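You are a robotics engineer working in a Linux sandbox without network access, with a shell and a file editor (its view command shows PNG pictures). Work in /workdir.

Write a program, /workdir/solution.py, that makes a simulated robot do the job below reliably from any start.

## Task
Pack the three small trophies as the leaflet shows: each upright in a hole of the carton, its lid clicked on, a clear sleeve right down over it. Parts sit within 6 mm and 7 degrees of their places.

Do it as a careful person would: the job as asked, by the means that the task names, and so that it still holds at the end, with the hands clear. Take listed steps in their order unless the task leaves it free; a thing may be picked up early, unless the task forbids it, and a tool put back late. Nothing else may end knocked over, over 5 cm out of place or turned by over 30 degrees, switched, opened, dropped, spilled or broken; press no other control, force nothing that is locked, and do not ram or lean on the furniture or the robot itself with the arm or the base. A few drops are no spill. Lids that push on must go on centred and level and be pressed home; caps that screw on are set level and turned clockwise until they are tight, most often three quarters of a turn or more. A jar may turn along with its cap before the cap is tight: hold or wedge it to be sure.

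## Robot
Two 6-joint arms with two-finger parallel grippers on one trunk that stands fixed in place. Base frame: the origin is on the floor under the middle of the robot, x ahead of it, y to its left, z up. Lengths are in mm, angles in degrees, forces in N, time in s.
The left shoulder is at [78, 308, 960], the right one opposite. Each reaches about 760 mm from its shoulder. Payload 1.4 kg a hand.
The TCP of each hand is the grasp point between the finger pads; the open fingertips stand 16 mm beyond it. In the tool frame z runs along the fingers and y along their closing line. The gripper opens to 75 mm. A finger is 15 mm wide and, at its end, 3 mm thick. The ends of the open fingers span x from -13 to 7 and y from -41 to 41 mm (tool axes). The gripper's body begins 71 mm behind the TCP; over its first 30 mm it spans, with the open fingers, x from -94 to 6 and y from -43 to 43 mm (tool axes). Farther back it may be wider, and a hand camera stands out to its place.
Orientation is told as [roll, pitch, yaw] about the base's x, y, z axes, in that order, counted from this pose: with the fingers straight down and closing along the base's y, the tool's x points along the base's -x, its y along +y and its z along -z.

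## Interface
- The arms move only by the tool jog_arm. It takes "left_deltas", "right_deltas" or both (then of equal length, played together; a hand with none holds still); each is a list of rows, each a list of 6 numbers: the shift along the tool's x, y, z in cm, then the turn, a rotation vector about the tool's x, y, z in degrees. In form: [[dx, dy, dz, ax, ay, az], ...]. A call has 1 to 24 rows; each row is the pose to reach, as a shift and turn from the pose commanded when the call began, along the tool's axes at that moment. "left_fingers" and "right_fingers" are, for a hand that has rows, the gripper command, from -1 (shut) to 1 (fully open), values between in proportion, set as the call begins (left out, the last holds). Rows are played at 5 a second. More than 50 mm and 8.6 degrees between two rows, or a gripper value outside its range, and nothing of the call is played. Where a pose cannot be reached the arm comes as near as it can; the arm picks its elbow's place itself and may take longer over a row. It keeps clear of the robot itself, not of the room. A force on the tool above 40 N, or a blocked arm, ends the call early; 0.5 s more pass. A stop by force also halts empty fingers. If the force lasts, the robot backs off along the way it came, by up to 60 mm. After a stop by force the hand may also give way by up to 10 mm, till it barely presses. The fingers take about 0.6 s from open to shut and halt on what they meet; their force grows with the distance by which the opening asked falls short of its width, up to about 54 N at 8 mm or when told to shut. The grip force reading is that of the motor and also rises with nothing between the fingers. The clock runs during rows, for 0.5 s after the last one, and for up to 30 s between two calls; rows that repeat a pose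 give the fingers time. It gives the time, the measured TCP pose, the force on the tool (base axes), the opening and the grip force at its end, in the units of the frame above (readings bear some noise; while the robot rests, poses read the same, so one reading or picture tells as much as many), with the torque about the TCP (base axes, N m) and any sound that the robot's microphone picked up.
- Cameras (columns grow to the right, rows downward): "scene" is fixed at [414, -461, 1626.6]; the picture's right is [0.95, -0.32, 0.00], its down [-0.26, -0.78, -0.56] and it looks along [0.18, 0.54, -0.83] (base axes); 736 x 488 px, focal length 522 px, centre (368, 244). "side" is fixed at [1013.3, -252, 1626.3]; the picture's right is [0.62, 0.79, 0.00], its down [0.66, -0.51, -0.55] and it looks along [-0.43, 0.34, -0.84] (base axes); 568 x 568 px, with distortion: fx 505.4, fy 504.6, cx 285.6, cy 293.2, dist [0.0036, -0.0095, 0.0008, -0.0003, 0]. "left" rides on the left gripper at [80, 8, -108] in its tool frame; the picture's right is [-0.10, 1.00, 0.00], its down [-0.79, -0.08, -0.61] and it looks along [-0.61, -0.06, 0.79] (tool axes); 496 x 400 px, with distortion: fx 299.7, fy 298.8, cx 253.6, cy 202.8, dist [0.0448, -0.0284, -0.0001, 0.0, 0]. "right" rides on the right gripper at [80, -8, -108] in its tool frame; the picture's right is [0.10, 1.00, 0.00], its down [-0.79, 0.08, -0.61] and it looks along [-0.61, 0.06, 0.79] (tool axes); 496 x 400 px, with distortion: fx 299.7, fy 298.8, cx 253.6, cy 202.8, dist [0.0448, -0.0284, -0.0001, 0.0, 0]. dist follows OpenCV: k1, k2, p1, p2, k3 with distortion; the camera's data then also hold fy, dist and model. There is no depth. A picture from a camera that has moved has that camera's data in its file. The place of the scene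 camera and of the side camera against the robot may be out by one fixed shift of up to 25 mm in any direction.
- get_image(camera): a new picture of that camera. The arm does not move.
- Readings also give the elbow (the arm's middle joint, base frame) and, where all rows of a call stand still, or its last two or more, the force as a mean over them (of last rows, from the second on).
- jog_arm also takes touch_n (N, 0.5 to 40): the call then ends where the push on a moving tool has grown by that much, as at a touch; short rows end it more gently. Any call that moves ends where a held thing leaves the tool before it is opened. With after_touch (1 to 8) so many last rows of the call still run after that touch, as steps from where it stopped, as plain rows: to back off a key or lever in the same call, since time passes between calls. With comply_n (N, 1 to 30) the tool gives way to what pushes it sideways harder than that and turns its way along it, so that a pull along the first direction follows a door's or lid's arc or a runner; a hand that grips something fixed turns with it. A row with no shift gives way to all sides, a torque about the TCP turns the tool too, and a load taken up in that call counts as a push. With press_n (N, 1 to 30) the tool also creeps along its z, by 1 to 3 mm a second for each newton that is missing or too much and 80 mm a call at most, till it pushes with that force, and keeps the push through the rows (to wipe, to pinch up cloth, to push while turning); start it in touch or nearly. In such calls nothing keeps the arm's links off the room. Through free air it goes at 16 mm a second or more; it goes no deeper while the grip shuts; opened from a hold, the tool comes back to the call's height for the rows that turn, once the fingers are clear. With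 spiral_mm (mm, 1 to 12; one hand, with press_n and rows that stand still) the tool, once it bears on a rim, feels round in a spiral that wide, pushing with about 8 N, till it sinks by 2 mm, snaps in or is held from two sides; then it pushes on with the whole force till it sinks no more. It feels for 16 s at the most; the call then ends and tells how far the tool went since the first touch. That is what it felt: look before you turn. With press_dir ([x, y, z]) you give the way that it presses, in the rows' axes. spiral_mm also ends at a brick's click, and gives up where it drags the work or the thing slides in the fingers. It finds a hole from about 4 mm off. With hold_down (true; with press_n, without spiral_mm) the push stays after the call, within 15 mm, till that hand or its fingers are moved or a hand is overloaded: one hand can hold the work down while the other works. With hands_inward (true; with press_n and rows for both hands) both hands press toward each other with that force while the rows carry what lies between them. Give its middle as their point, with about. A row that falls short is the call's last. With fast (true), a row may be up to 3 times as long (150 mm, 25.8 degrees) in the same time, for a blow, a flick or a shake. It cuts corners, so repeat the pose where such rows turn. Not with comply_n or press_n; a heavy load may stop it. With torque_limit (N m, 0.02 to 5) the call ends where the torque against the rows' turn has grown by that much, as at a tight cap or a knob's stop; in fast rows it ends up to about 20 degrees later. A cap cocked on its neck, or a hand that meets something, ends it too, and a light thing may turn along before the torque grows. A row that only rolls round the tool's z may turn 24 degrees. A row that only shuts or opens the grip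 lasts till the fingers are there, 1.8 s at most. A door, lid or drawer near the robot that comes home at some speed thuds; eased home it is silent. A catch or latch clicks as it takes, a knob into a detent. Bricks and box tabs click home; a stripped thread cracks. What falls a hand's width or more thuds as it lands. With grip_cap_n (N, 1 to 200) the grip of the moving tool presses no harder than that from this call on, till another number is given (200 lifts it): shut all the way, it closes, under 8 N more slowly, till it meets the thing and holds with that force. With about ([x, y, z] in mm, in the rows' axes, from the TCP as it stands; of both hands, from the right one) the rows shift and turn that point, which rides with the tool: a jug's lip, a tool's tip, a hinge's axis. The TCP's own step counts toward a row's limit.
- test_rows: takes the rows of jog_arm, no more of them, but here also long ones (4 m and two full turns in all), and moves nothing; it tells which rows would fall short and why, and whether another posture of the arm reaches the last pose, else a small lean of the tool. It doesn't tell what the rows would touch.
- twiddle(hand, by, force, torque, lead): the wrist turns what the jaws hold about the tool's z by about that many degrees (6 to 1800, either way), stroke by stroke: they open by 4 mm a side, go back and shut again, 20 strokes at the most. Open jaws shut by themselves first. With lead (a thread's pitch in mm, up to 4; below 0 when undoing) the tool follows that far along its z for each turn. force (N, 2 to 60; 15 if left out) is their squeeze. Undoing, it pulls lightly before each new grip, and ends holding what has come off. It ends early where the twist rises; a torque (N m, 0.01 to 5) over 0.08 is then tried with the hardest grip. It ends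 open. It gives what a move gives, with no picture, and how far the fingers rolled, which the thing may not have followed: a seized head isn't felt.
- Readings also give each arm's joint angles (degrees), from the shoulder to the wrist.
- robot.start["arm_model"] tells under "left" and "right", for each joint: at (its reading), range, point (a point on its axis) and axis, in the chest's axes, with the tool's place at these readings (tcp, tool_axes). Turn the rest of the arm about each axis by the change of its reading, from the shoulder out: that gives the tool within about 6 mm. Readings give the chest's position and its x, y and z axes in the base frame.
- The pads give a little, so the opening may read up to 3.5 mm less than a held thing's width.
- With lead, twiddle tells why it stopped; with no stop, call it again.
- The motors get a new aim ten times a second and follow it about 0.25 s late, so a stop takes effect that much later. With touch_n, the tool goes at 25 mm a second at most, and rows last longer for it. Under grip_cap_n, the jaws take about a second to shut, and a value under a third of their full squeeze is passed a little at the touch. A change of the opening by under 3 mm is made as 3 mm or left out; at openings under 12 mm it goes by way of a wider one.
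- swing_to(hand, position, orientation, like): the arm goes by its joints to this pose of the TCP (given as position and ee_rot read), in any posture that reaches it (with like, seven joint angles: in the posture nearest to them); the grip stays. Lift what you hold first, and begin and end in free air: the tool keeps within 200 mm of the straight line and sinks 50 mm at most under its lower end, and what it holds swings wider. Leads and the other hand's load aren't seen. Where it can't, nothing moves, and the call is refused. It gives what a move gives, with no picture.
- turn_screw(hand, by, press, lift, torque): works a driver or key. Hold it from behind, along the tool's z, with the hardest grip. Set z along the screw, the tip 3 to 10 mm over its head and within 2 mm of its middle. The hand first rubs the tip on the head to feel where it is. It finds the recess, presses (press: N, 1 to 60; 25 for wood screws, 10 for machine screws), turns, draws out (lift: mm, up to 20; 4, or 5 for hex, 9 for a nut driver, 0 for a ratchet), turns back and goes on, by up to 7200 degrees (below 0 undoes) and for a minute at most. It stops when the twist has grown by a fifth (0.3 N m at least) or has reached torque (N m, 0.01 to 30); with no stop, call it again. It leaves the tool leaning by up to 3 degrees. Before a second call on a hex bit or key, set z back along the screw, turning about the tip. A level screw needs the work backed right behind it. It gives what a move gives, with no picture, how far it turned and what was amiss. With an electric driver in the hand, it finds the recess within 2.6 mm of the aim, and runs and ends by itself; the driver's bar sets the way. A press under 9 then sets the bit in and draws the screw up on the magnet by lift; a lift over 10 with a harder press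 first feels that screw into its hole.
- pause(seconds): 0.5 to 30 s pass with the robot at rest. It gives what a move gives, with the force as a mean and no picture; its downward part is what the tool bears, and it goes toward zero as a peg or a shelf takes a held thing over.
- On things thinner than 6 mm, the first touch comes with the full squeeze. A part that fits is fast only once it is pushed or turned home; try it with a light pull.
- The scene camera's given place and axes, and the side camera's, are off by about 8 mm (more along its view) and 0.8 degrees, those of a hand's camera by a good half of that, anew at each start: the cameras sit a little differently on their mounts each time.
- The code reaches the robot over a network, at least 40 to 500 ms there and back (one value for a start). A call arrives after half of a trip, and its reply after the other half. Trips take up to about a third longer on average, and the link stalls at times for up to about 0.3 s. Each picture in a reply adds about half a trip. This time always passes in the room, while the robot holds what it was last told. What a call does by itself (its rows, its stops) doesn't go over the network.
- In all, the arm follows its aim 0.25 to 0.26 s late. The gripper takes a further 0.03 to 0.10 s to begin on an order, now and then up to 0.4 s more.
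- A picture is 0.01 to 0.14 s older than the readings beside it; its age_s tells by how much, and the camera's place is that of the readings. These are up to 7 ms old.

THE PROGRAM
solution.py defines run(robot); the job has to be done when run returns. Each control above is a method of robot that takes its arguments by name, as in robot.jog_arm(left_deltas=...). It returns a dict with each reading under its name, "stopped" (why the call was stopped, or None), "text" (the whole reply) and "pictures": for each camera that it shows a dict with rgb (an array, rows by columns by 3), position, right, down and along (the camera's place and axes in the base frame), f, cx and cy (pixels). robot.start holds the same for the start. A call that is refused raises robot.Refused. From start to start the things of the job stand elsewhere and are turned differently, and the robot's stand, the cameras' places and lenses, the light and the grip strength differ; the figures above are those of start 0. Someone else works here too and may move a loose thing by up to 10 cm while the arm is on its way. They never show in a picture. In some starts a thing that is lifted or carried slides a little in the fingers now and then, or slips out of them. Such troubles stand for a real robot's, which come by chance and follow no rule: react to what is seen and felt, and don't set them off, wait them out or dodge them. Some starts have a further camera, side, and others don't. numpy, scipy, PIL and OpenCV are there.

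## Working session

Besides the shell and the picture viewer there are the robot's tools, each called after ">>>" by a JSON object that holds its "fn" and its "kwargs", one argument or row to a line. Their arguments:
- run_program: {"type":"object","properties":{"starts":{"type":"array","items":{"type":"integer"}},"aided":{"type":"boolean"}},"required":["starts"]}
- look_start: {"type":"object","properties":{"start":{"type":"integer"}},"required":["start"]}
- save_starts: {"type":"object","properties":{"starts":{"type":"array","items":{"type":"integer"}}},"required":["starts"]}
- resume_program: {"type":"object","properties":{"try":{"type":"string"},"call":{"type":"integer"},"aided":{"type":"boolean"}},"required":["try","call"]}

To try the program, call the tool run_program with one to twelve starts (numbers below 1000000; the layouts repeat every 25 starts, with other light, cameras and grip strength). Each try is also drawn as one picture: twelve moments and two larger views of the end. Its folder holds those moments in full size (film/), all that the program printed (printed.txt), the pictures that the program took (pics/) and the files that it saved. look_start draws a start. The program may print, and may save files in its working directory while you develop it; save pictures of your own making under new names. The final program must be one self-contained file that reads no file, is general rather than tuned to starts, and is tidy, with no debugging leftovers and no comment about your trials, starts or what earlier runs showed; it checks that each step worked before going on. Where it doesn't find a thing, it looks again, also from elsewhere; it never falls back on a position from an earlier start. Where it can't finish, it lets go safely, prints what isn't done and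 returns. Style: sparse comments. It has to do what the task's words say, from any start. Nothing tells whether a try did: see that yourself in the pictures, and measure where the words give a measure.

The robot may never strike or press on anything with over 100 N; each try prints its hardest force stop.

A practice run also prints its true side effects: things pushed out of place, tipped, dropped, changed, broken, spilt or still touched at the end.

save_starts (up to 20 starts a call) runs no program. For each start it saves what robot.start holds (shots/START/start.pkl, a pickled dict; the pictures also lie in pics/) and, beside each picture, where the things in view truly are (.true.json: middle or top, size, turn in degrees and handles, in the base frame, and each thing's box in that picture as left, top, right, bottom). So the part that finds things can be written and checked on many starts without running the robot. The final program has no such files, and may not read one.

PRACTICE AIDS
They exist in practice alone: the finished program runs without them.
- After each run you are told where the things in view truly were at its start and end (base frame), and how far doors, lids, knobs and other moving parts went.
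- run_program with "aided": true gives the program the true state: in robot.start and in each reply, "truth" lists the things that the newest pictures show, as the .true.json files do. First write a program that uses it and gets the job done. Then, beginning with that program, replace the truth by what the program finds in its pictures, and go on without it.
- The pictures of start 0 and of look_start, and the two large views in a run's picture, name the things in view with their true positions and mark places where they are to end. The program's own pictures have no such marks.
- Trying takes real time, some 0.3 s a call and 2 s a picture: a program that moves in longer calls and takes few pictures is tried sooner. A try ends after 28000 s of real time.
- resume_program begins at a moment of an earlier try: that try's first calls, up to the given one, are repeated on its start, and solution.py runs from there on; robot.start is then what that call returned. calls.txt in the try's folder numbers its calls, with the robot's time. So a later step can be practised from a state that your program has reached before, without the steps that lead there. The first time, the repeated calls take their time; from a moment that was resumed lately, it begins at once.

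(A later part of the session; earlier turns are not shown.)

>>> {"fn": "run_program", "kwargs": {
  "starts": [376,377,380,384,387,391,394,399]
}}

```text
start 376: the program ran to its end; ended at 1149 s after 618 calls; force stops 0; side effects: none; picture: runs/044_start376/film.png
truly, at the start (base frame, mm): three-cell carton middle [421.0, 272.0, 761.0], turned -44.0 degrees; small trophy middle [197.0, 587.0, 771.0], turned -141.0 degrees; clear sleeve middle [570.0, 16.0, 826.0], turned -49.0 degrees; small trophy middle [259.0, 535.0, 771.0], turned 56.0 degrees; clear sleeve middle [658.0, 89.0, 826.0], turned -136.0 degrees; small trophy middle [317.0, 478.0, 771.0], turned -124.0 degrees; clear sleeve middle [724.0, 150.0, 826.0], turned -49.0 degrees; small lid middle [519.0, 93.0, 765.0], turned -49.0 degrees; small lid middle [587.0, 152.0, 765.0], turned -49.0 degrees; small lid middle [655.0, 211.0, 765.0], turned -49.0 degrees; small crate middle [258.0, 533.0, 772.0], turned -42.0 degrees; sleeve tray middle [621.0, 113.0, 748.0], turned -49.0 degrees
truly, at the end (base frame, mm): three-cell carton middle [421.0, 271.0, 761.0], turned -43.0 degrees; small trophy middle [416.0, 270.0, 821.0], turned -173.0 degrees; clear sleeve middle [362.0, 325.0, 848.0], turned -12.0 degrees; small trophy middle [479.0, 219.0, 821.0], turned 107.0 degrees; clear sleeve middle [418.0, 272.0, 848.0], turned -97.0 degrees; small trophy middle [358.0, 329.0, 821.0], turned 154.0 degrees; clear sleeve middle [479.0, 215.0, 848.0], turned -10.0 degrees; small lid middle [480.0, 215.0, 908.0], turned -43.0 degrees; small lid middle [362.0, 327.0, 908.0], turned 2.0 degrees; small lid middle [420.0, 271.0, 908.0], turned -27.0 degrees; small crate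 middle [258.0, 533.0, 772.0], turned -42.0 degrees
Trying again: the left arm was held up.
All three trophies are packed.

start 377: the program ran to its end; ended at 829 s after 573 calls; force stops 0; side effects: none; picture: runs/044_start377/film.png
truly, at the start (base frame, mm): three-cell carton middle [493.0, -40.0, 761.0], turned -95.0 degrees; small trophy middle [514.0, 350.0, 771.0], turned 167.0 degrees; clear sleeve middle [416.0, -325.0, 826.0], turned -91.0 degrees; small trophy middle [510.0, 269.0, 771.0], turned 4.0 degrees; clear sleeve middle [518.0, -327.0, 826.0], turned -91.0 degrees; small trophy middle [500.0, 188.0, 771.0], turned -176.0 degrees; clear sleeve middle [620.0, -329.0, 826.0], turned -91.0 degrees; small lid middle [430.0, -233.0, 765.0], turned -91.0 degrees; small lid middle [520.0, -235.0, 765.0], turned -91.0 degrees; small lid middle [610.0, -237.0, 765.0], turned -91.0 degrees; champion plate middle [413.0, 515.0, 777.0], turned -92.0 degrees; slotted block middle [413.0, 515.0, 756.0], turned -92.0 degrees; folded yellow t-shirt middle [489.0, -520.0, 794.0], turned -92.0 degrees; small crate middle [508.0, 269.0, 772.0], turned -95.0 degrees; folded yellow t-shirt middle [497.0, -514.0, 773.0], turned -91.0 degrees; two-handled cup middle [513.0, 501.0, 778.0], turned -92.0 degrees
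truly, at the end (base frame, mm): three-cell carton middle [492.0, -39.0, 761.0], turned -96.0 degrees; small trophy middle [480.0, -117.0, 820.0], turned 136.0 degrees; clear sleeve middle [482.0, -122.0, 848.0], turned -67.0 degrees; small trophy middle [500.0, 46.0, 820.0], turned 82.0 degrees; clear sleeve middle [499.0, 42.0, 848.0], turned -72.0 degrees; small trophy middle [494.0, -38.0, 821.0], turned 28.0 degrees; clear sleeve middle [489.0, -42.0, 848.0], turned -27.0 degrees; small lid middle [483.0, -120.0, 908.0], turned -48.0 degrees; small lid middle [489.0, -41.0, 908.0], turned -52.0 degrees; small lid middle [499.0, 41.0, 908.0], turned -36.0 degrees; champion plate middle [413.0, 515.0, 777.0], turned -92.0 degrees; folded yellow t-shirt middle [489.0, -520.0, 794.0], turned -92.0 degrees; small crate middle [508.0, 269.0, 772.0], turned -95.0 degrees; slotted block middle [413.0, 515.0, 756.0], turned -92.0 degrees; two-handled cup middle [513.0, 501.0, 778.0], turned -92.0 degrees; folded yellow t-shirt middle [497.0, -514.0, 773.0], turned -91.0 degrees
All three trophies are packed.

start 380: the program ran to its end; ended at 1181 s after 612 calls; force stops 0; side effects: none; picture: runs/044_start380/film.png
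truly, at the start (base frame, mm): three-cell carton middle [366.0, 37.0, 761.0], turned -83.0 degrees; small trophy middle [373.0, 427.0, 771.0], turned 169.0 degrees; clear sleeve middle [328.0, -250.0, 826.0], turned -83.0 degrees; small trophy middle [372.0, 346.0, 771.0], turned 6.0 degrees; clear sleeve middle [430.0, -238.0, 826.0], turned -83.0 degrees; small trophy middle [366.0, 265.0, 771.0], turned -174.0 degrees; clear sleeve middle [531.0, -226.0, 826.0], turned -83.0 degrees; small lid middle [329.0, -158.0, 765.0], turned -83.0 degrees; small lid middle [419.0, -147.0, 765.0], turned -83.0 degrees; small lid middle [508.0, -136.0, 765.0], turned -83.0 degrees; sleeve tray middle [425.0, -199.0, 748.0], turned -83.0 degrees; folded yellow t-shirt middle [475.0, -442.0, 794.0], turned -85.0 degrees; folded yellow t-shirt middle [482.0, -435.0, 772.0], turned -84.0 degrees; folded yellow t-shirt middle [475.0, -444.0, 752.0], turned -86.0 degrees; small crate middle [371.0, 346.0, 772.0], turned -93.0 degrees
truly, at the end (base frame, mm): three-cell carton middle [365.0, 37.0, 761.0], turned -83.0 degrees; small trophy middle [371.0, -45.0, 820.0], turned -159.0 degrees; clear sleeve middle [376.0, -44.0, 848.0], turned -57.0 degrees; small trophy middle [358.0, 122.0, 820.0], turned 72.0 degrees; clear sleeve middle [356.0, 116.0, 848.0], turned -24.0 degrees; small trophy middle [361.0, 36.0, 820.0], turned -163.0 degrees; clear sleeve middle [365.0, 36.0, 848.0], turned -4.0 degrees; small lid middle [356.0, 118.0, 907.0], turned 11.0 degrees; small lid middle [375.0, -44.0, 907.0], turned -62.0 degrees; small lid middle [365.0, 38.0, 907.0], turned -57.0 degrees; small crate middle [371.0, 346.0, 772.0], turned -93.0 degrees; folded yellow t-shirt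 middle [475.0, -442.0, 794.0], turned -85.0 degrees; folded yellow t-shirt middle [482.0, -435.0, 772.0], turned -84.0 degrees; folded yellow t-shirt middle [475.0, -444.0, 752.0], turned -86.0 degrees; two-handled cup middle [366.0, 574.0, 778.0], turned -85.0 degrees; champion plate middle [265.0, 574.0, 777.0], turned -85.0 degrees
Trying again: the left arm was held up.
Trying again: the sleeve does not go right down.
All three trophies are packed.

start 384: the program ran to its end; ended at 741 s after 494 calls; force stops 0; side effects: none; picture: runs/044_start384/film.png
truly, at the start (base frame, mm): three-cell carton middle [456.0, -29.0, 754.0], turned -116.0 degrees; small trophy middle [477.0, 361.0, 764.0], turned 165.0 degrees; clear sleeve middle [357.0, -319.0, 819.0], turned -90.0 degrees; small trophy middle [470.0, 280.0, 764.0], turned 2.0 degrees; clear sleeve middle [459.0, -319.0, 819.0], turned -90.0 degrees; small trophy middle [459.0, 200.0, 764.0], turned -178.0 degrees; clear sleeve middle [561.0, -319.0, 819.0], turned -90.0 degrees; small lid middle [369.0, -227.0, 758.0], turned -90.0 degrees; small lid middle [459.0, -227.0, 758.0], turned -90.0 degrees; small lid middle [549.0, -227.0, 758.0], turned -90.0 degrees; champion plate middle [353.0, 518.0, 770.0], turned -91.0 degrees; slotted block middle [353.0, 518.0, 749.0], turned -91.0 degrees; small crate middle [469.0, 280.0, 765.0], turned -96.0 degrees; two-handled cup middle [453.0, 507.0, 771.0], turned -91.0 degrees; sleeve tray middle [459.0, -279.0, 741.0], turned -90.0 degrees; knobbed lid middle [379.0, 638.0, 754.0], turned -91.0 degrees
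truly, at the end (base frame, mm): three-cell carton middle [456.0, -29.0, 754.0], turned -116.0 degrees; small trophy middle [416.0, -102.0, 813.0], turned 176.0 degrees; clear sleeve middle [418.0, -103.0, 841.0], turned -57.0 degrees; small trophy middle [493.0, 48.0, 813.0], turned 81.0 degrees; clear sleeve middle [494.0, 45.0, 841.0], turned -54.0 degrees; small trophy middle [452.0, -31.0, 813.0], turned -152.0 degrees; clear sleeve middle [454.0, -29.0, 841.0], turned -36.0 degrees; small lid middle [456.0, -29.0, 901.0], turned -53.0 degrees; small lid middle [492.0, 44.0, 901.0], turned -41.0 degrees; small lid middle [420.0, -102.0, 901.0], turned -57.0 degrees; folded yellow t-shirt middle [458.0, -514.0, 787.0], turned -90.0 degrees; champion plate middle [353.0, 518.0, 770.0], turned -91.0 degrees; small crate middle [469.0, 280.0, 765.0], turned -96.0 degrees; two-handled cup middle [453.0, 507.0, 771.0], turned -91.0 degrees; folded yellow t-shirt middle [466.0, -508.0, 766.0], turned -89.0 degrees; sleeve tray middle [459.0, -279.0, 741.0], turned -90.0 degrees
All three trophies are packed.

start 387: the program ran to its end; ended at 821 s after 531 calls; force stops 0; side effects: none; picture: runs/044_start387/film.png
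truly, at the start (base frame, mm): three-cell carton middle [498.0, 207.0, 769.0], turned -52.0 degrees; small trophy middle [294.0, 533.0, 779.0], turned -149.0 degrees; clear sleeve middle [633.0, -56.0, 834.0], turned -48.0 degrees; small trophy middle [348.0, 472.0, 779.0], turned 49.0 degrees; clear sleeve middle [709.0, 13.0, 834.0], turned -48.0 degrees; small trophy middle [398.0, 408.0, 779.0], turned -131.0 degrees; clear sleeve middle [784.0, 82.0, 834.0], turned -48.0 degrees; small lid middle [580.0, 21.0, 773.0], turned -48.0 degrees; small lid middle [647.0, 81.0, 773.0], turned -48.0 degrees; small lid middle [713.0, 142.0, 773.0], turned -48.0 degrees; small crate middle [347.0, 471.0, 780.0], turned -50.0 degrees
truly, at the end (base frame, mm): three-cell carton middle [497.0, 206.0, 769.0], turned -52.0 degrees; small trophy middle [542.0, 142.0, 828.0], turned 176.0 degrees; clear sleeve middle [449.0, 268.0, 856.0], turned -26.0 degrees; small trophy middle [446.0, 274.0, 828.0], turned 105.0 degrees; clear sleeve middle [498.0, 207.0, 856.0], turned -34.0 degrees; small trophy middle [492.0, 205.0, 828.0], turned -172.0 degrees; clear sleeve middle [548.0, 140.0, 856.0], turned -5.0 degrees; small lid middle [547.0, 142.0, 916.0], turned -43.0 degrees; small lid middle [447.0, 270.0, 916.0], turned -71.0 degrees; small lid middle [497.0, 205.0, 916.0], turned -26.0 degrees; small crate middle [347.0, 471.0, 780.0], turned -50.0 degrees; packing leaflet middle [607.0, 620.0, 882.0], turned -37.0 degrees
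All three trophies are packed.

start 391: the program ran to its end; ended at 793 s after 507 calls; force stops 0; side effects: none; picture: runs/044_start391/film.png
truly, at the start (base frame, mm): three-cell carton middle [412.0, 43.0, 758.0], turned -96.0 degrees; small trophy middle [449.0, 425.0, 768.0], turned 176.0 degrees; clear sleeve middle [433.0, -250.0, 823.0], turned -84.0 degrees; small trophy middle [458.0, 345.0, 768.0], turned 13.0 degrees; clear sleeve middle [535.0, -238.0, 823.0], turned -84.0 degrees; small trophy middle [462.0, 263.0, 768.0], turned -167.0 degrees; clear sleeve middle [636.0, -227.0, 823.0], turned -84.0 degrees; small lid middle [435.0, -157.0, 762.0], turned -84.0 degrees; small lid middle [524.0, -147.0, 762.0], turned -84.0 degrees; small lid middle [614.0, -137.0, 762.0], turned -84.0 degrees; champion plate middle [341.0, 581.0, 774.0], turned -85.0 degrees; small crate middle [457.0, 344.0, 769.0], turned -85.0 degrees; slotted block middle [341.0, 581.0, 753.0], turned -85.0 degrees; two-handled cup middle [441.0, 580.0, 775.0], turned -85.0 degrees; sleeve tray middle [530.0, -198.0, 745.0], turned -84.0 degrees; folded yellow t-shirt middle [549.0, -435.0, 791.0], turned -85.0 degrees
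truly, at the end (base frame, mm): three-cell carton middle [412.0, 41.0, 758.0], turned -96.0 degrees; small trophy middle [398.0, -38.0, 817.0], turned 167.0 degrees; clear sleeve middle [404.0, -40.0, 845.0], turned -55.0 degrees; small trophy middle [421.0, 126.0, 817.0], turned 85.0 degrees; clear sleeve middle [418.0, 120.0, 845.0], turned -49.0 degrees; small trophy middle [407.0, 39.0, 817.0], turned -167.0 degrees; clear sleeve middle [409.0, 39.0, 845.0], turned -16.0 degrees; small lid middle [421.0, 121.0, 904.0], turned -61.0 degrees; small lid middle [403.0, -39.0, 904.0], turned -54.0 degrees; small lid middle [411.0, 39.0, 904.0], turned -32.0 degrees; small crate middle [457.0, 344.0, 769.0], turned -85.0 degrees; folded yellow t-shirt middle [549.0, -435.0, 791.0], turned -85.0 degrees; folded yellow t-shirt middle [556.0, -428.0, 769.0], turned -84.0 degrees; champion plate middle [341.0, 581.0, 774.0], turned -85.0 degrees; two-handled cup middle [441.0, 580.0, 775.0], turned -85.0 degrees; folded yellow t-shirt middle [549.0, -437.0, 749.0], turned -86.0 degrees
All three trophies are packed.

start 394: the program ran to its end; ended at 1036 s after 588 calls; force stops 0; side effects: none; picture: runs/044_start394/film.png
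truly, at the start (base frame, mm): three-cell carton middle [355.0, 27.0, 760.0], turned -91.0 degrees; small trophy middle [329.0, 404.0, 770.0], turned 171.0 degrees; clear sleeve middle [315.0, -267.0, 825.0], turned -93.0 degrees; small trophy middle [332.0, 323.0, 770.0], turned 8.0 degrees; clear sleeve middle [417.0, -271.0, 825.0], turned -93.0 degrees; small trophy middle [329.0, 241.0, 770.0], turned -172.0 degrees; clear sleeve middle [519.0, -276.0, 825.0], turned -93.0 degrees; small lid middle [331.0, -175.0, 764.0], turned -93.0 degrees; small lid middle [421.0, -180.0, 764.0], turned -93.0 degrees; small lid middle [511.0, -184.0, 764.0], turned -93.0 degrees; sleeve tray middle [419.0, -232.0, 747.0], turned -93.0 degrees; folded yellow t-shirt middle [397.0, -475.0, 793.0], turned -89.0 degrees; folded yellow t-shirt middle [404.0, -469.0, 772.0], turned -88.0 degrees; folded yellow t-shirt middle [397.0, -478.0, 751.0], turned -91.0 degrees; small crate middle [330.0, 322.0, 771.0], turned -90.0 degrees
truly, at the end (base frame, mm): three-cell carton middle [355.0, 27.0, 760.0], turned -91.0 degrees; small trophy middle [348.0, -53.0, 819.0], turned -177.0 degrees; clear sleeve middle [354.0, 106.0, 847.0], turned -103.0 degrees; small trophy middle [353.0, 105.0, 819.0], turned -145.0 degrees; clear sleeve middle [352.0, 26.0, 847.0], turned -31.0 degrees; small trophy middle [350.0, 25.0, 819.0], turned -154.0 degrees; clear sleeve middle [350.0, -54.0, 847.0], turned -59.0 degrees; small lid middle [356.0, 108.0, 907.0], turned -2.0 degrees; small lid middle [355.0, 27.0, 907.0], turned -49.0 degrees; small lid middle [353.0, -53.0, 907.0], turned -46.0 degrees; folded yellow t-shirt middle [397.0, -475.0, 793.0], turned -89.0 degrees; small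 crate middle [330.0, 322.0, 771.0], turned -90.0 degrees; folded yellow t-shirt middle [404.0, -469.0, 772.0], turned -88.0 degrees; two-handled cup middle [374.0, 545.0, 777.0], turned -90.0 degrees; folded yellow t-shirt middle [397.0, -478.0, 751.0], turned -91.0 degrees; champion plate middle [274.0, 555.0, 776.0], turned -90.0 degrees
All three trophies are packed.

start 399: the program ran to its end; ended at 737 s after 518 calls; force stops 0; side effects: none; picture: runs/044_start399/film.png
truly, at the start (base frame, mm): three-cell carton middle [367.0, 54.0, 749.0], turned -90.0 degrees; small trophy middle [405.0, 439.0, 759.0], turned 171.0 degrees; clear sleeve middle [358.0, -242.0, 814.0], turned -84.0 degrees; small trophy middle [407.0, 358.0, 759.0], turned 8.0 degrees; clear sleeve middle [447.0, -225.0, 814.0], turned -88.0 degrees; small trophy middle [404.0, 276.0, 759.0], turned -172.0 degrees; clear sleeve middle [561.0, -220.0, 814.0], turned -84.0 degrees; small lid middle [360.0, -150.0, 753.0], turned -84.0 degrees; small lid middle [450.0, -140.0, 753.0], turned -84.0 degrees; small lid middle [539.0, -130.0, 753.0], turned -84.0 degrees; small crate middle [406.0, 357.0, 760.0], turned -90.0 degrees; folded yellow t-shirt middle [496.0, -439.0, 782.0], turned -86.0 degrees; champion plate middle [311.0, 581.0, 765.0], turned -86.0 degrees; sleeve tray middle [455.0, -192.0, 736.0], turned -84.0 degrees; folded yellow t-shirt middle [503.0, -433.0, 761.0], turned -85.0 degrees; slotted block middle [311.0, 581.0, 745.0], turned -86.0 degrees
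truly, at the end (base frame, mm): three-cell carton middle [367.0, 54.0, 749.0], turned -91.0 degrees; small trophy middle [362.0, -26.0, 809.0], turned 173.0 degrees; clear sleeve middle [367.0, -24.0, 836.0], turned -57.0 degrees; small trophy middle [370.0, 139.0, 809.0], turned 78.0 degrees; clear sleeve middle [365.0, 53.0, 836.0], turned -20.0 degrees; small trophy middle [363.0, 52.0, 809.0], turned -162.0 degrees; clear sleeve middle [366.0, 134.0, 836.0], turned -95.0 degrees; small lid middle [369.0, 135.0, 896.0], turned 8.0 degrees; small lid middle [367.0, 54.0, 896.0], turned -38.0 degrees; small lid middle [366.0, -26.0, 896.0], turned -79.0 degrees; small crate middle [406.0, 357.0, 760.0], turned -90.0 degrees; folded yellow t-shirt middle [496.0, -439.0, 782.0], turned -86.0 degrees; folded yellow t-shirt middle [503.0, -433.0, 761.0], turned -85.0 degrees; folded yellow t-shirt middle [496.0, -442.0, 740.0], turned -88.0 degrees; two-handled cup middle [412.0, 578.0, 766.0], turned -86.0 degrees; champion plate middle [311.0, 581.0, 765.0], turned -86.0 degrees
All three trophies are packed.
```

View /workdir/runs/044_start376/film.png

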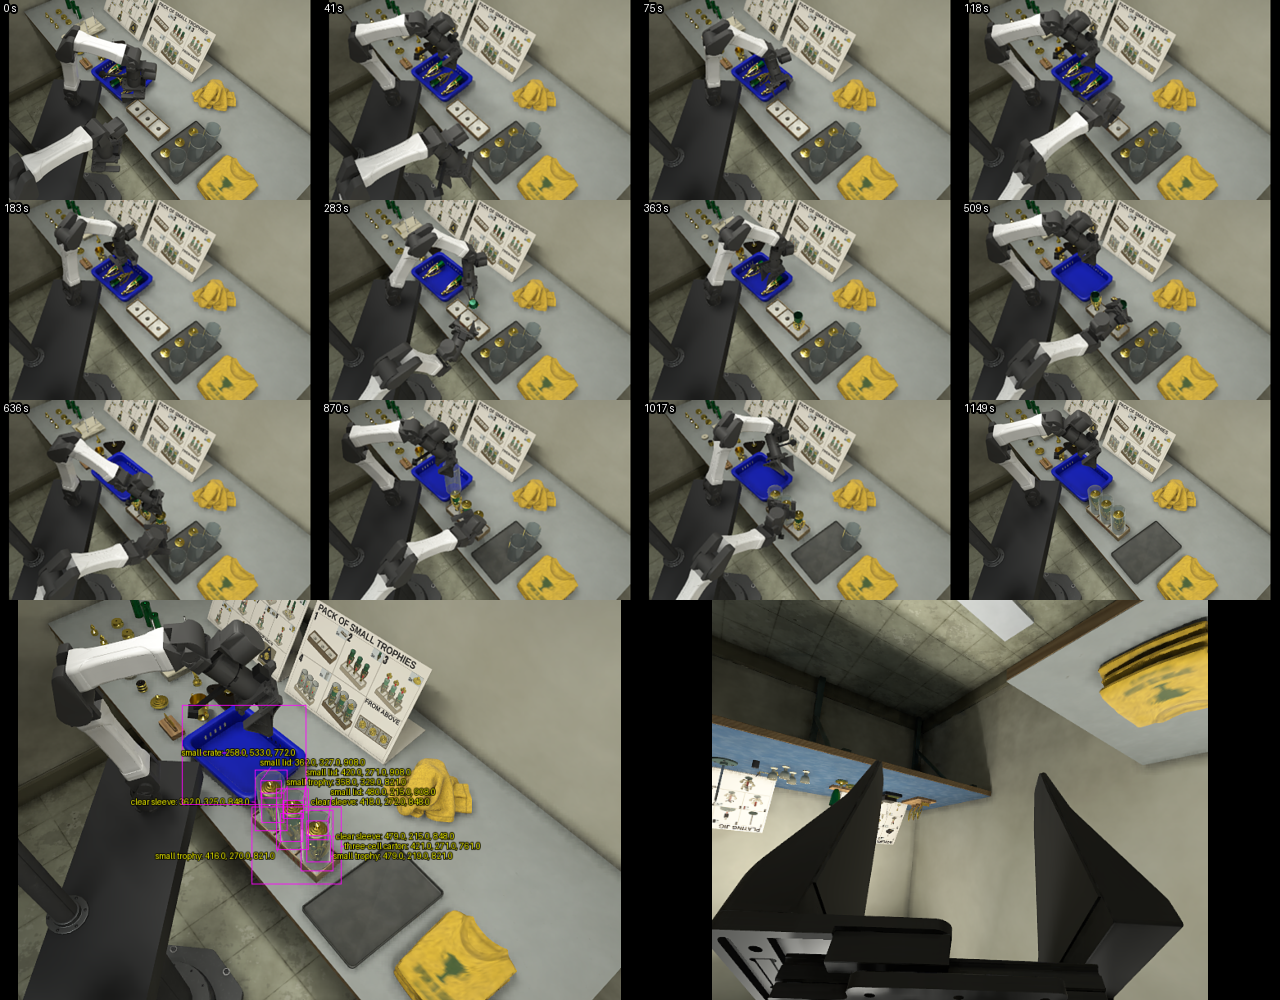

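View /workdir/runs/044_start380/film.png

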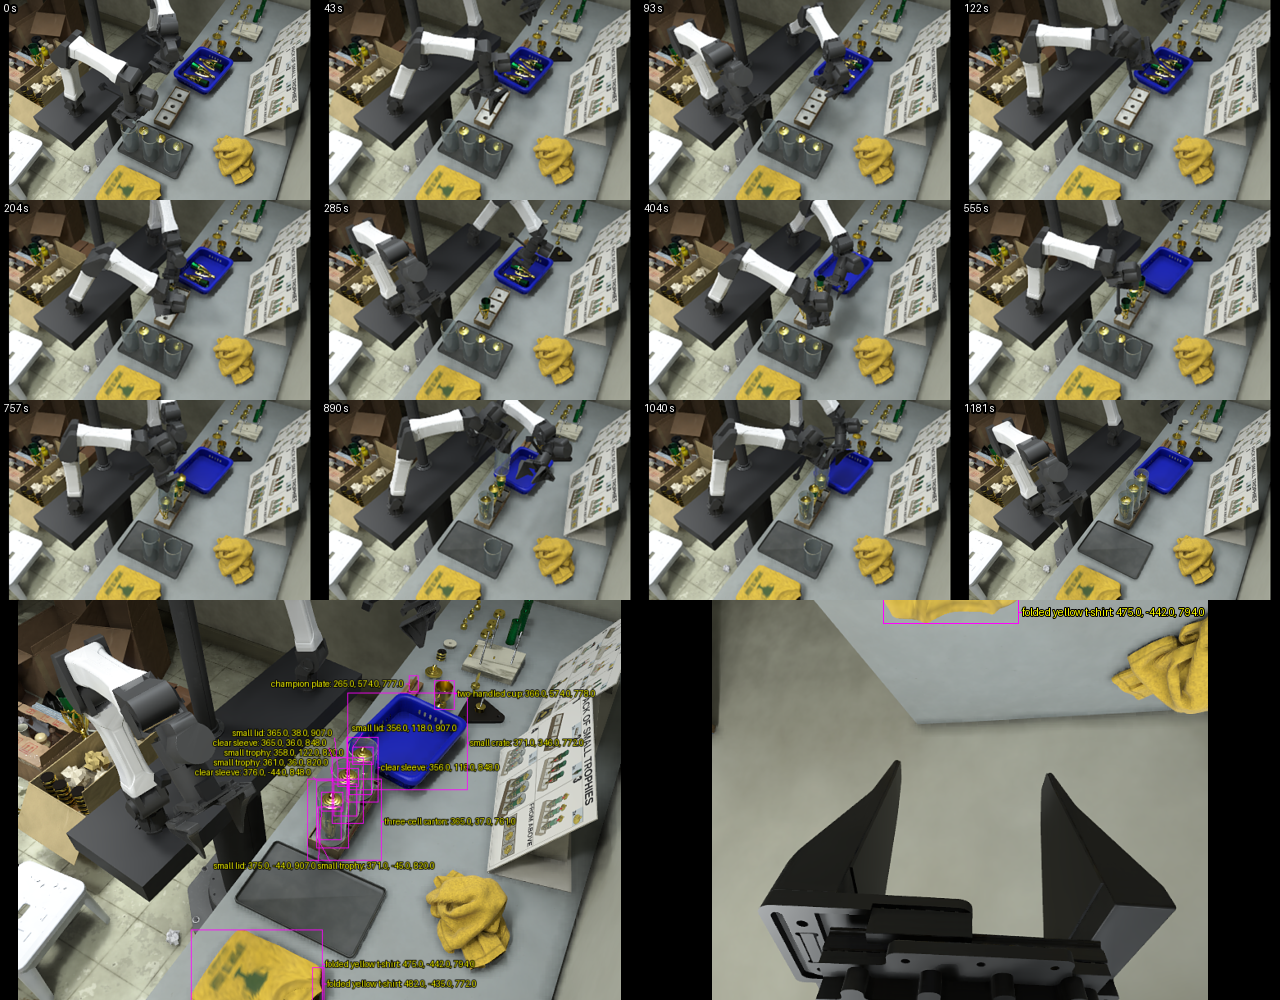

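```bash
cd /workdir/runs; python3 - <<'EOF'
for r in ('044_start376','044_start380'):
    L=[l.split() for l in open(r+'/calls.txt')]
    print(r); last=0; out=[]
    for l in L:
        t=float(l[1]); d=t-last; last=t
        s='p' if l[3]=='get_image' else 'j'
        out.append(f' [{l[0]}:{t:.0f}s +{d:.0f}]{s}' if d>6 else s)
    print(''.join(out))
EOF
ls 044_start376/pics | head -8; cat ../dbg.py ../dev.py ../opt.py
```

```text
044_start376
jjjpjpjpjpjpjpjpjpjpjpjpjp [27:63s +13]jpjpjpjpjpjpjpjjpjpjpjpjpjpjjpjpj [60:163s +33]jpjpjjjjjjpjpjpjpjpjjpjpjpjpjpjpj [93:252s +25]jpjpjjjjjjjj [105:274s +7]jpjpjpjjjjjjjjpjppjjjjpjppjjjjjjjjjjjjjjjjpjpp [151:358s +7]jjpjpjjjjjjj [163:384s +6]jpjpjpjjjjjjjjjjpjppjjpjppjjjjjjjjjjjpjpp [204:456s +9]jjpjpjjjjjjjj [217:482s +6]jpjpjpjjjjjjjjjjjpjppjjjjjjpjppjjjjjjjjjjjjjpjpp [265:572s +10]jjpjpjjjjjjjjpjppjjpjppjjjjjjjjjjjjjjjjjjjjpjppjjjjjjjjjjjjjjjjjjpjpp [334:684s +7]jjpjpjjjjjjjjjjpjppjjpjppjjjjjjjjjjjjjjjjjjjpjppjjpjpjjjjjjjjjpjppjjjpjppjjjjjjjjjjjjjjjjjjjpjpp [430:842s +6]jjpjpjjjjjjjj [443:865s +6]jjpjppjjjpjppjjjjjjjjjjjjpjppjjjjjjjjjjjjjpjppjjpjpjjjjjjjjjjpjppjjjpjppjjjjjjjjjjjjjjjjpjppjjjjjjjjjjjjjjjpjpp [554:1035s +7]jjpjpjjjjjjjjjjp [570:1073s +6]jjppjjpjjppjjjjjjjjjjjjjp [595:1112s +6]jjppjjjjjjjjjjjjjp [613:1137s +6]jjppjj
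044_start380
jjjpjpjpjpjpjpjpjpjpjpjpjp [27:63s +12]jjpjpjpjpjpjpjpjjpjpjpjpjpjp [55:129s +6]jjpjpj [61:173s +33]jpjpjjjj [69:193s +8]jpjpjpjjjjjjjjjjj [86:230s +8]jjpjppjjjjjpjppjjjjjjjjjjjjjjpjppjjpjpjjjjjj [130:307s +7]jjpjppjjpjppjjjjjjjjjjjjjjpjppjjpjpjjjjj [170:382s +6]jpjpjpjjjjjjjjj [185:414s +6]jjpjppjjjpjppjjjjjjjjjjjjpjpp [214:467s +10]j [215:473s +6]jjpjpjjjjjj [226:495s +7]jjpjppjjjjpjppjjjjjjjjjjjjjjjjjjpjpp [262:555s +7]jjpjpjjjjjjjpjppjjpjppjjjjjjjjjjjjjjjjjjpjppjjpjpjjjjjjj [318:654s +7]jjjpjppjjjjjpjppjjjjjjjjjjjjjjjjpjppjjpjpjjjjjjjjjpjppjjpjppjjjjjjjjjjjjjpjppjjjjjjjjjjjjpjppjjpjpjjjjjjjjpjppjjjjpjjjjjjpjpjpjp [446:890s +6]jpj [449:904s +8]jjpjppjjjpjppjjjjjjjjjjjjjjpjppjjjjjjjjjjjjjjjjjpjp [500:994s +6]jpjpjpj [507:1014s +7]jjpjppjpjppjjjjjjjjjjjpjppjjjjjjjjjjjjjjjpjppjjpjpjjjjjjjjjjpjppjpjppjjjjjjjjjjjjjjjjpjppjjjjjjjjjjjpjppjj
000_left.json
000_left.png
000_right.json
000_right.png
000_scene.json
000_scene.png
000_side.json
000_side.png
# ---- dev: tracing
SNAPS = []
KIND = {'three-cell carton':'carton','small crate':'crate','small trophy':'trophy','small lid':'lid','clear sleeve':'sleeve'}
def desc(t): return f'{t.kind}{"" if t.cell is None else t.cell} {t.frame[:3,3].round(1)} ax{t.frame[:3,2].round(2)} m{t.match:.2f} n{t.seen} e{t.evidence:.1f}'
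_Job = Job
class Job(_Job):
    def snap(s, what, **k):
        SNAPS.append(dict(what=what, n=len(s.robot.log)-1, cal=[np.r_[a.offsets,a.mount_error,a.trim_error] for a in s.arms], bench=s.bench,
            things=[(t.kind,t.frame.copy(),t.cell) for t in s.things],
            arms=[dict(motor=a.motor.copy(),aim=a.aim.copy(),slack=a.slack.copy(),bent=a.bent.copy(),gap=a.gap,held=s.things.index(a.held) if a.held in s.things else None,hold=a.hold) for a in s.arms], **k))
        return SNAPS[-1]
    def picture(s, arm):
        v = super().picture(arm); v.i = len(s.robot.log)-1
        SNAPS.append(dict(what='view', n=v.i, side=s.arms.index(arm), bent=v.bent, gap=v.gap, other=v.other_state[1:])); return v
    def track(s, views, things, priors, *a, **k):
        sn = s.snap('track', views=[v.i for v in views], which=[s.things.index(t) for t in things], priors=priors); b=[t.frame for t in things]; t0=time.process_time()
        try: return super().track(views, things, priors, *a, **k)
        finally:
            sn['after']=[t.frame.copy() for t in things]
            for t,f in zip(things,b): print(f'   track#{sn["n"]}', desc(t), 'moved', (t.frame-f)[:3,3].round(1), f'{lean(inv(f)@t.frame):.1f}deg {time.process_time()-t0:.1f}s')
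    def survey(s, *a, **k):
        s.snap('survey'); print('== survey', a, k)
        try: return super().survey(*a, **k)
        finally:
            for t in s.things: print('   ', desc(t))
            for a in s.arms: print('   cal', a.offsets, a.mount_error, a.trim_error)
    def advance(s, kind, *a):
        s.snap('advance'); print(f'== advance {kind} #{len(s.robot.log)-1} t={s.robot.last.get("clock")}')
        if kind in STOP_AT: raise SystemExit
        return super().advance(kind, *a)
    def grasp(s, arm, part, tool, *a):
        h=inv(part.frame)@tool; print(f'== grasp {arm.side} {desc(part)} h{h[2,3]:.0f} tilt {(180-lean(h))*np.sign(-h[2,0]):.0f} q', arm.inverse(tool)); return super().grasp(arm,part,tool,*a)
    def set_in(s, arm, cell, tool):
        print(f'== set_in {arm.side} cell {cell} q', arm.inverse(tool)); return super().set_in(arm,cell,tool)
    def put_down(s, arm, *k): print('== put_down', len(k)); return super().put_down(arm, *k)
    def seated(s, part, cell):
        off = inv(s.seat(part.kind, cell)) @ part.frame; r = super().seated(part, cell)
        if norm(off[:3,3])<40: print('   seated?', part.kind, cell, off[:3,3].round(1), f'{lean(off):.1f}', r)
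        return r
STOP_AT = ()
_run = run
def body(rb):
    try: _run(rb)
    except SystemExit: pass
    finally: pickle.dump(SNAPS, open('snaps.pkl','wb'))
def run(robot):
    harness(body)(robot)
    L=[l.strip()[:150] for l in open('log.txt') if l.startswith(('Trying','Giving','Not done','All three'))]; print('\n'.join(L))
_settle = Arm.settle
def settle(a, goal, point=(0,0,0), *x, **k):
    m = lambda: (place(a.tool, np.array([point], float)) - place(goal, np.array([point], float)))[0].round(1)
    b, n = m(), len(a.robot.log); _settle(a, goal, point, *x, **k)
    if len(a.robot.log) > n: print('  # settle', len(a.robot.log)-n, b, '->', m())
Arm.settle = settle
_creep = _Job.creep
def creep(s, arm, goal, *a):
    r = _creep(s, arm, goal, *a); print('   creep', a, r, (arm.held.frame - goal @ arm.hold)[:3,3].round(1), f'#{len(s.robot.log)-1}'); return r
_Job.creep = creep
# ---- dev harness
import pickle, sys, time, traceback
np.set_printoptions(suppress=True, precision=2, linewidth=200)
class Rec:
    def __init__(s, robot):
        s.r = robot; s.start = robot.start; s.Refused = robot.Refused; s.log = [robot.start]; s.last = robot.start
    def __getattr__(s, n):
        def f(**k):
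            r = getattr(s.r, n)(**k); r['call'] = (n, dict(k)); s.log.append(r); s.last = r
            if n == 'get_image': r['tag'] = ''; print(f'  #{len(s.log)-1} pic', k['camera'])
            else:
                sd = 'right' if 'right_deltas' in k else 'left'
                ex = {a: b for a, b in r.items() if a not in s.start and 'allow' not in a and 'mean force' not in a and a not in ('call', 'truth')}
                print(f'  #{len(s.log)-1} t={r["clock"]}', sd[0], len(k.get(sd + '_deltas', [])), {a: (np.round(b, 2).tolist()) for a, b in k.items() if 'deltas' not in a} or '', 'p', r[sd + '_position'], 'F', r[sd + '_contact_force'], 'gap', r[sd + '_finger_gap'], r[sd + '_finger_force'], r['stopped'] or '', ex or '')
            sys.stdout.flush()
            return r
        return f
def harness(body):
    def run(robot):
        out = sys.stdout; sys.stdout = open('log.txt', 'w'); rb = Rec(robot)
        try: body(rb)
        except Exception: traceback.print_exc(file=sys.stdout); traceback.print_exc(file=out)
        finally: pickle.dump(rb.log, open('log.pkl', 'wb')); sys.stdout.flush(); sys.stdout = out
    return run
MOST_TROUBLES = 8
```

```bash
cd /workdir; cp solution.py /tmp/final_043.py; sed -n 59,73p runs/044_start376/calls.txt; echo; sed -n 418,442p runs/044_start380/calls.txt; echo; sed -n 484,501p runs/044_start380/calls.txt
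cat > probe.py <<'EOF'
def run(robot):
    s = robot.start
    print(s.get("stopped"))
    print(s["text"][:1500])
    for c in ("scene", "left", "right"):
        robot.get_image(camera=c)
EOF
cp probe.py solution.py
```

```text
59 129.6 s jog_arm
60 162.7 s jog_arm
61 163.1 s get_image
62 165.0 s jog_arm
63 165.4 s get_image
64 167.3 s jog_arm
65 169.1 s jog_arm
66 170.8 s jog_arm
67 171.9 s jog_arm
68 176.0 s jog_arm
69 178.9 s jog_arm
70 179.3 s get_image
71 183.1 s jog_arm
72 183.5 s get_image
73 186.7 s jog_arm

418 823.8 s jog_arm
419 825.0 s jog_arm
420 826.4 s jog_arm
421 828.4 s jog_arm
422 834.2 s jog_arm
423 838.0 s jog_arm
424 838.5 s get_image
425 844.5 s jog_arm
426 845.1 s get_image
427 845.8 s get_image
428 847.7 s jog_arm
429 848.9 s jog_arm
430 850.1 s jog_arm
431 852.7 s jog_arm
432 853.3 s get_image
433 859.1 s jog_arm
434 860.3 s jog_arm
435 863.0 s jog_arm
436 864.2 s jog_arm
437 866.8 s jog_arm
438 869.2 s jog_arm
439 869.7 s get_image
440 873.6 s jog_arm
441 874.1 s get_image
442 877.3 s jog_arm

484 959.9 s jog_arm
485 961.1 s jog_arm
486 962.3 s jog_arm
487 963.5 s jog_arm
488 964.7 s jog_arm
489 966.0 s jog_arm
490 967.2 s jog_arm
491 968.4 s jog_arm
492 969.8 s jog_arm
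493 974.3 s jog_arm
494 975.4 s jog_arm
495 979.6 s jog_arm
496 982.7 s jog_arm
497 983.1 s get_image
498 987.6 s jog_arm
499 988.1 s get_image
500 994.3 s jog_arm
501 994.8 s get_image
```

>>> {"fn": "resume_program", "kwargs": {
  "try": "044_start376",
  "call": 66
}}

```text
start 376: the program ran to its end; ended at 173 s after 3 calls; force stops 0; side effects: none; picture: runs/045_start376/film.png
truly, at the start (base frame, mm): three-cell carton middle [421.0, 272.0, 761.0], turned -44.0 degrees; small trophy middle [197.0, 587.0, 771.0], turned -141.0 degrees; clear sleeve middle [570.0, 16.0, 826.0], turned -49.0 degrees; small trophy middle [259.0, 535.0, 771.0], turned 56.0 degrees; clear sleeve middle [658.0, 89.0, 826.0], turned -136.0 degrees; small trophy middle [317.0, 478.0, 771.0], turned -124.0 degrees; clear sleeve middle [724.0, 150.0, 826.0], turned -49.0 degrees; small lid middle [519.0, 93.0, 765.0], turned -49.0 degrees; small lid middle [587.0, 152.0, 765.0], turned -49.0 degrees; small lid middle [655.0, 211.0, 765.0], turned -49.0 degrees; small crate middle [258.0, 533.0, 772.0], turned -42.0 degrees; sleeve tray middle [621.0, 113.0, 748.0], turned -49.0 degrees
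truly, at the end (base frame, mm): three-cell carton middle [421.0, 272.0, 761.0], turned -44.0 degrees; small trophy middle [197.0, 587.0, 771.0], turned -141.0 degrees; clear sleeve middle [570.0, 16.0, 826.0], turned -49.0 degrees; small trophy middle [259.0, 535.0, 771.0], turned 56.0 degrees; clear sleeve middle [658.0, 89.0, 826.0], turned -136.0 degrees; small trophy middle [317.0, 478.0, 771.0], turned -124.0 degrees; clear sleeve middle [724.0, 150.0, 826.0], turned -49.0 degrees; small lid middle [519.0, 93.0, 765.0], turned -49.0 degrees; small lid middle [587.0, 152.0, 765.0], turned -49.0 degrees; small lid middle [655.0, 211.0, 765.0], turned -49.0 degrees; small crate middle [258.0, 533.0, 772.0], turned -42.0 degrees; two-handled cup middle [105.0, 703.0, 778.0], turned -48.0 degrees; champion plate middle [24.0, 644.0, 777.0], turned -48.0 degrees; slotted block middle [24.0, 644.0, 757.0], turned -48.0 degrees; upper deck middle [184.0, 808.0, 780.0], turned -48.0 degrees; knobbed lid middle [-38.0, 750.0, 761.0], turned -48.0 degrees
None
clock: 170.8
left_position: [207.4, 500.6, 780.0]
left_ee_rot: [0.6, -14.3, 45.7]
left_contact_force: [0.7, -0.6, 0.0]
left_wrist_torque: [-0.02, 0.0, 0.01]
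left_finger_gap: 62.0
left_finger_force: 0.0
left_joint angles: [-53.3, 11.3, 0.0, 143.1, 11.3, 88.7, -7.4]
left_elbow: [103.0, 356.9, 1218.9]
left hand out of reach, approached as far as the arm can: row 4 (row 4: the arm would meet the robot's body; short by 4.0 mm and 0.0 degrees)
right_position: [363.5, -360.3, 1095.8]
right_ee_rot: [2.3, -37.1, -14.0]
right_contact_force: [0.8, 0.4, 1.6]
right_wrist_torque: [0.0, 0.02, 0.02]
right_finger_gap: 75.0
right_finger_force: 0.0
right_joint angles: [-12.1, -11.8, 0.0, 93.4, 61.2, 88.9, 1.5]
right_elbow: [27.0, -293.1, 1218.0]
left joints allow a turn about the tool's z of: [100.0, -120.0]
chest position: [0.1, -0.1, 959.8]
chest axes: [[1.0, 0.0, 0.0], [0.0, 1.0, 0.0], [0.0, 0.0, 1.0]]
```

>>> {"fn": "resume_program", "kwargs": {
  "try": "044_start380",
  "call": 433
}}

```text
start 380: the program ran to its end; ended at 862 s after 3 calls; force stops 0; side effects: small sleeve is still touched; picture: runs/046_start380/film.png
truly, at the start (base frame, mm): three-cell carton middle [366.0, 37.0, 761.0], turned -83.0 degrees; small trophy middle [373.0, 427.0, 771.0], turned 169.0 degrees; clear sleeve middle [328.0, -250.0, 826.0], turned -83.0 degrees; small trophy middle [372.0, 346.0, 771.0], turned 6.0 degrees; clear sleeve middle [430.0, -238.0, 826.0], turned -83.0 degrees; small trophy middle [366.0, 265.0, 771.0], turned -174.0 degrees; clear sleeve middle [531.0, -226.0, 826.0], turned -83.0 degrees; small lid middle [329.0, -158.0, 765.0], turned -83.0 degrees; small lid middle [419.0, -147.0, 765.0], turned -83.0 degrees; small lid middle [508.0, -136.0, 765.0], turned -83.0 degrees; sleeve tray middle [425.0, -199.0, 748.0], turned -83.0 degrees; folded yellow t-shirt middle [475.0, -442.0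, 794.0], turned -85.0 degrees; folded yellow t-shirt middle [482.0, -435.0, 772.0], turned -84.0 degrees; folded yellow t-shirt middle [475.0, -444.0, 752.0], turned -86.0 degrees; small crate middle [371.0, 346.0, 772.0], turned -93.0 degrees
truly, at the end (base frame, mm): three-cell carton middle [365.0, 37.0, 761.0], turned -83.0 degrees; small trophy middle [370.0, -46.0, 820.0], turned -159.0 degrees; clear sleeve middle [376.0, -44.0, 848.0], turned -57.0 degrees; small trophy middle [357.0, 122.0, 820.0], turned 72.0 degrees; clear sleeve middle [353.0, 119.0, 945.0], turned -26.0 degrees; small trophy middle [360.0, 37.0, 820.0], turned -163.0 degrees; clear sleeve middle [531.0, -226.0, 826.0], turned -83.0 degrees; small lid middle [355.0, 118.0, 907.0], turned 11.0 degrees; small lid middle [375.0, -44.0, 907.0], turned -62.0 degrees; small lid middle [365.0, 38.0, 907.0], turned -57.0 degrees; small crate middle [371.0, 346.0, 772.0], turned -93.0 degrees; champion plate middle [265.0, 574.0, 777.0], turned -85.0 degrees; slotted block middle [265.0, 574.0, 756.0], turned -85.0 degrees; two-handled cup middle [366.0, 574.0, 778.0], turned -85.0 degrees; sleeve tray middle [425.0, -199.0, 748.0], turned -83.0 degrees
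None
clock: 859.1
left_position: [253.1, 216.6, 954.9]
left_ee_rot: [-4.9, -37.9, -7.0]
left_contact_force: [1.0, -0.9, 1.2]
left_wrist_torque: [0.0, 0.03, 0.02]
left_finger_gap: 74.5
left_finger_force: 0.0
left_joint angles: [25.3, -41.6, 0.0, 142.2, 41.6, 96.4, 14.5]
left_elbow: [-79.9, 365.9, 1157.1]
left hand out of reach, approached as far as the arm can: row 21 (row 21: the arm would meet the robot's body; short by 2.0 mm and 4.0 degrees)
right_position: [344.1, 121.1, 1021.6]
right_ee_rot: [-0.6, -52.6, 68.6]
right_contact_force: [0.9, 0.7, 1.3]
right_wrist_torque: [0.0, 0.05, -0.01]
right_finger_gap: 72.1
right_finger_force: 14.1
right_joint angles: [53.0, 16.5, 0.0, 89.4, 22.3, 78.2, -9.6]
right_elbow: [117.0, -224.0, 1212.9]
left joints allow a turn about the tool's z of: [0.0, -110.0]
chest position: [0.0, 0.1, 960.2]
chest axes: [[1.0, 0.0, 0.0], [0.0, 1.0, 0.0], [0.0, 0.0, 1.0]]
```

```bash
cd /workdir; cp /tmp/final_043.py solution.py; md5sum solution.py runs/044_start399/solution.py; cd runs; python3 - <<'EOF'
for r in ('043_start367','043_start353'):
    L=[l.split() for l in open(r+'/calls.txt')]
    print(r); last=0; out=[]
    for l in L:
        t=float(l[1]); d=t-last; last=t
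        s='p' if l[3]=='get_image' else 'j'
        out.append(f' [{l[0]}:{t:.0f}s +{d:.0f}]{s}' if d>6 else s)
    print(''.join(out))
EOF
```

```text
d50e679780b2fb0a3879f765340612e3  solution.py
d50e679780b2fb0a3879f765340612e3  runs/044_start399/solution.py
043_start367
jjjpjpjpjpjpjpjpjpjpjpjpjp [27:52s +11]jpjpjpjpjpjpjpjjpjpjpjpjpjpjpjpj [59:146s +32]jpjpjjjjjjj [70:167s +8]jjjpjppjpjppjjjjjjjjjjjjpjpp [98:212s +7]jjpjpjjjj [107:233s +7]jpjpjpjjjjjjjjpjppjjjpjppjjjjjjjjjjpjppjjpjpjjjjjpjpjpjjjjjjjjjpjppjjpjppjpjppjjjjjjjjjjjjjjpjpp [203:390s +10]jjpjpjjjjjjj [215:412s +8]jjpjppjjpjppjjjjjjjjjjjjjjjjpjpp [247:457s +7]jjpjpjjjjjjjjjpjppjjjpjppjjjjjjjjjjjjjjjjjpjppjjpjpjjjjjjjpjppjjjjjpjppjjjjjjjjjjjjjjjjjjjjpjpp [342:583s +8]jjpjpjjjjjjjpjppjjjjpjppjjjjjjjjjjjjjjjpjppjjjjjjjjjpjppjjpjpjjjjj [408:673s +7]jjjpjjppjjjjpjjppjjjjjjpjjppjjjjjjjjjjjjpjjppjjjjjjjjjjjjjjjpjjpp [473:760s +6]jjpjpjjjjjjjjjjpjpjpjpjpjjpjpjpjpjpjpj [511:846s +17]jpjpjjjjjjjpjppjjpjppjjjjjjjjjjpjppjjjjjjjjjjjjjjjjjpjppjj
043_start353
jjjpjpjpjpjpjpjpjpjpjpjpjp [27:58s +13]jpjpjpjpjpjpjpjjpjpjpjpjpjpjpjpj [59:149s +33]jpjpjjjjjj [69:170s +7]jjjpjppjpjppjpjppjjjjjjjjjjjjjpjppjjpjpjjjjjjjpjpjpjjjjjjjjjjjpjppjjpjppjjjjjjjjjjjjjpjppjjpjpjjjjjpjpjpjjjjjjjjjjjpjppjjjpjppjjjjjjjjjjjjpjpp [211:413s +7]jjpjpjjjjjjjpjppjjjjpjppjjjjjjjjjjjjjjjjjjpjpp [257:488s +7]jjpjpjjjjjjpjppjpjppjjjjjjjjjjjjjjpjppjjpjpjjjjjjjpjppjjpjppjjjjjjjjjjjjjjjjjjjpjpp [340:617s +7]jjpjpjjjjjjjjpjppjjjpjppjjjjjjjjjjjjjjjpjppjjjjjjjjjjjpjppjjpjpjjjjjjjjjpjppjjjpjppjjjjjjjjjjjpjppjjjjjjjjjjpjppjjjjpjpjpjpjpj [466:815s +26]jjpjppjjjjpjppjpjppjjjjjjjjjjjpjppjjjjjjjjjjjjjjjjpjppjjpjpjjjjjjjjpjppjpjppjjjjjjjjjjpjppjjjjjjjjjjjjjjpjppjj
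```

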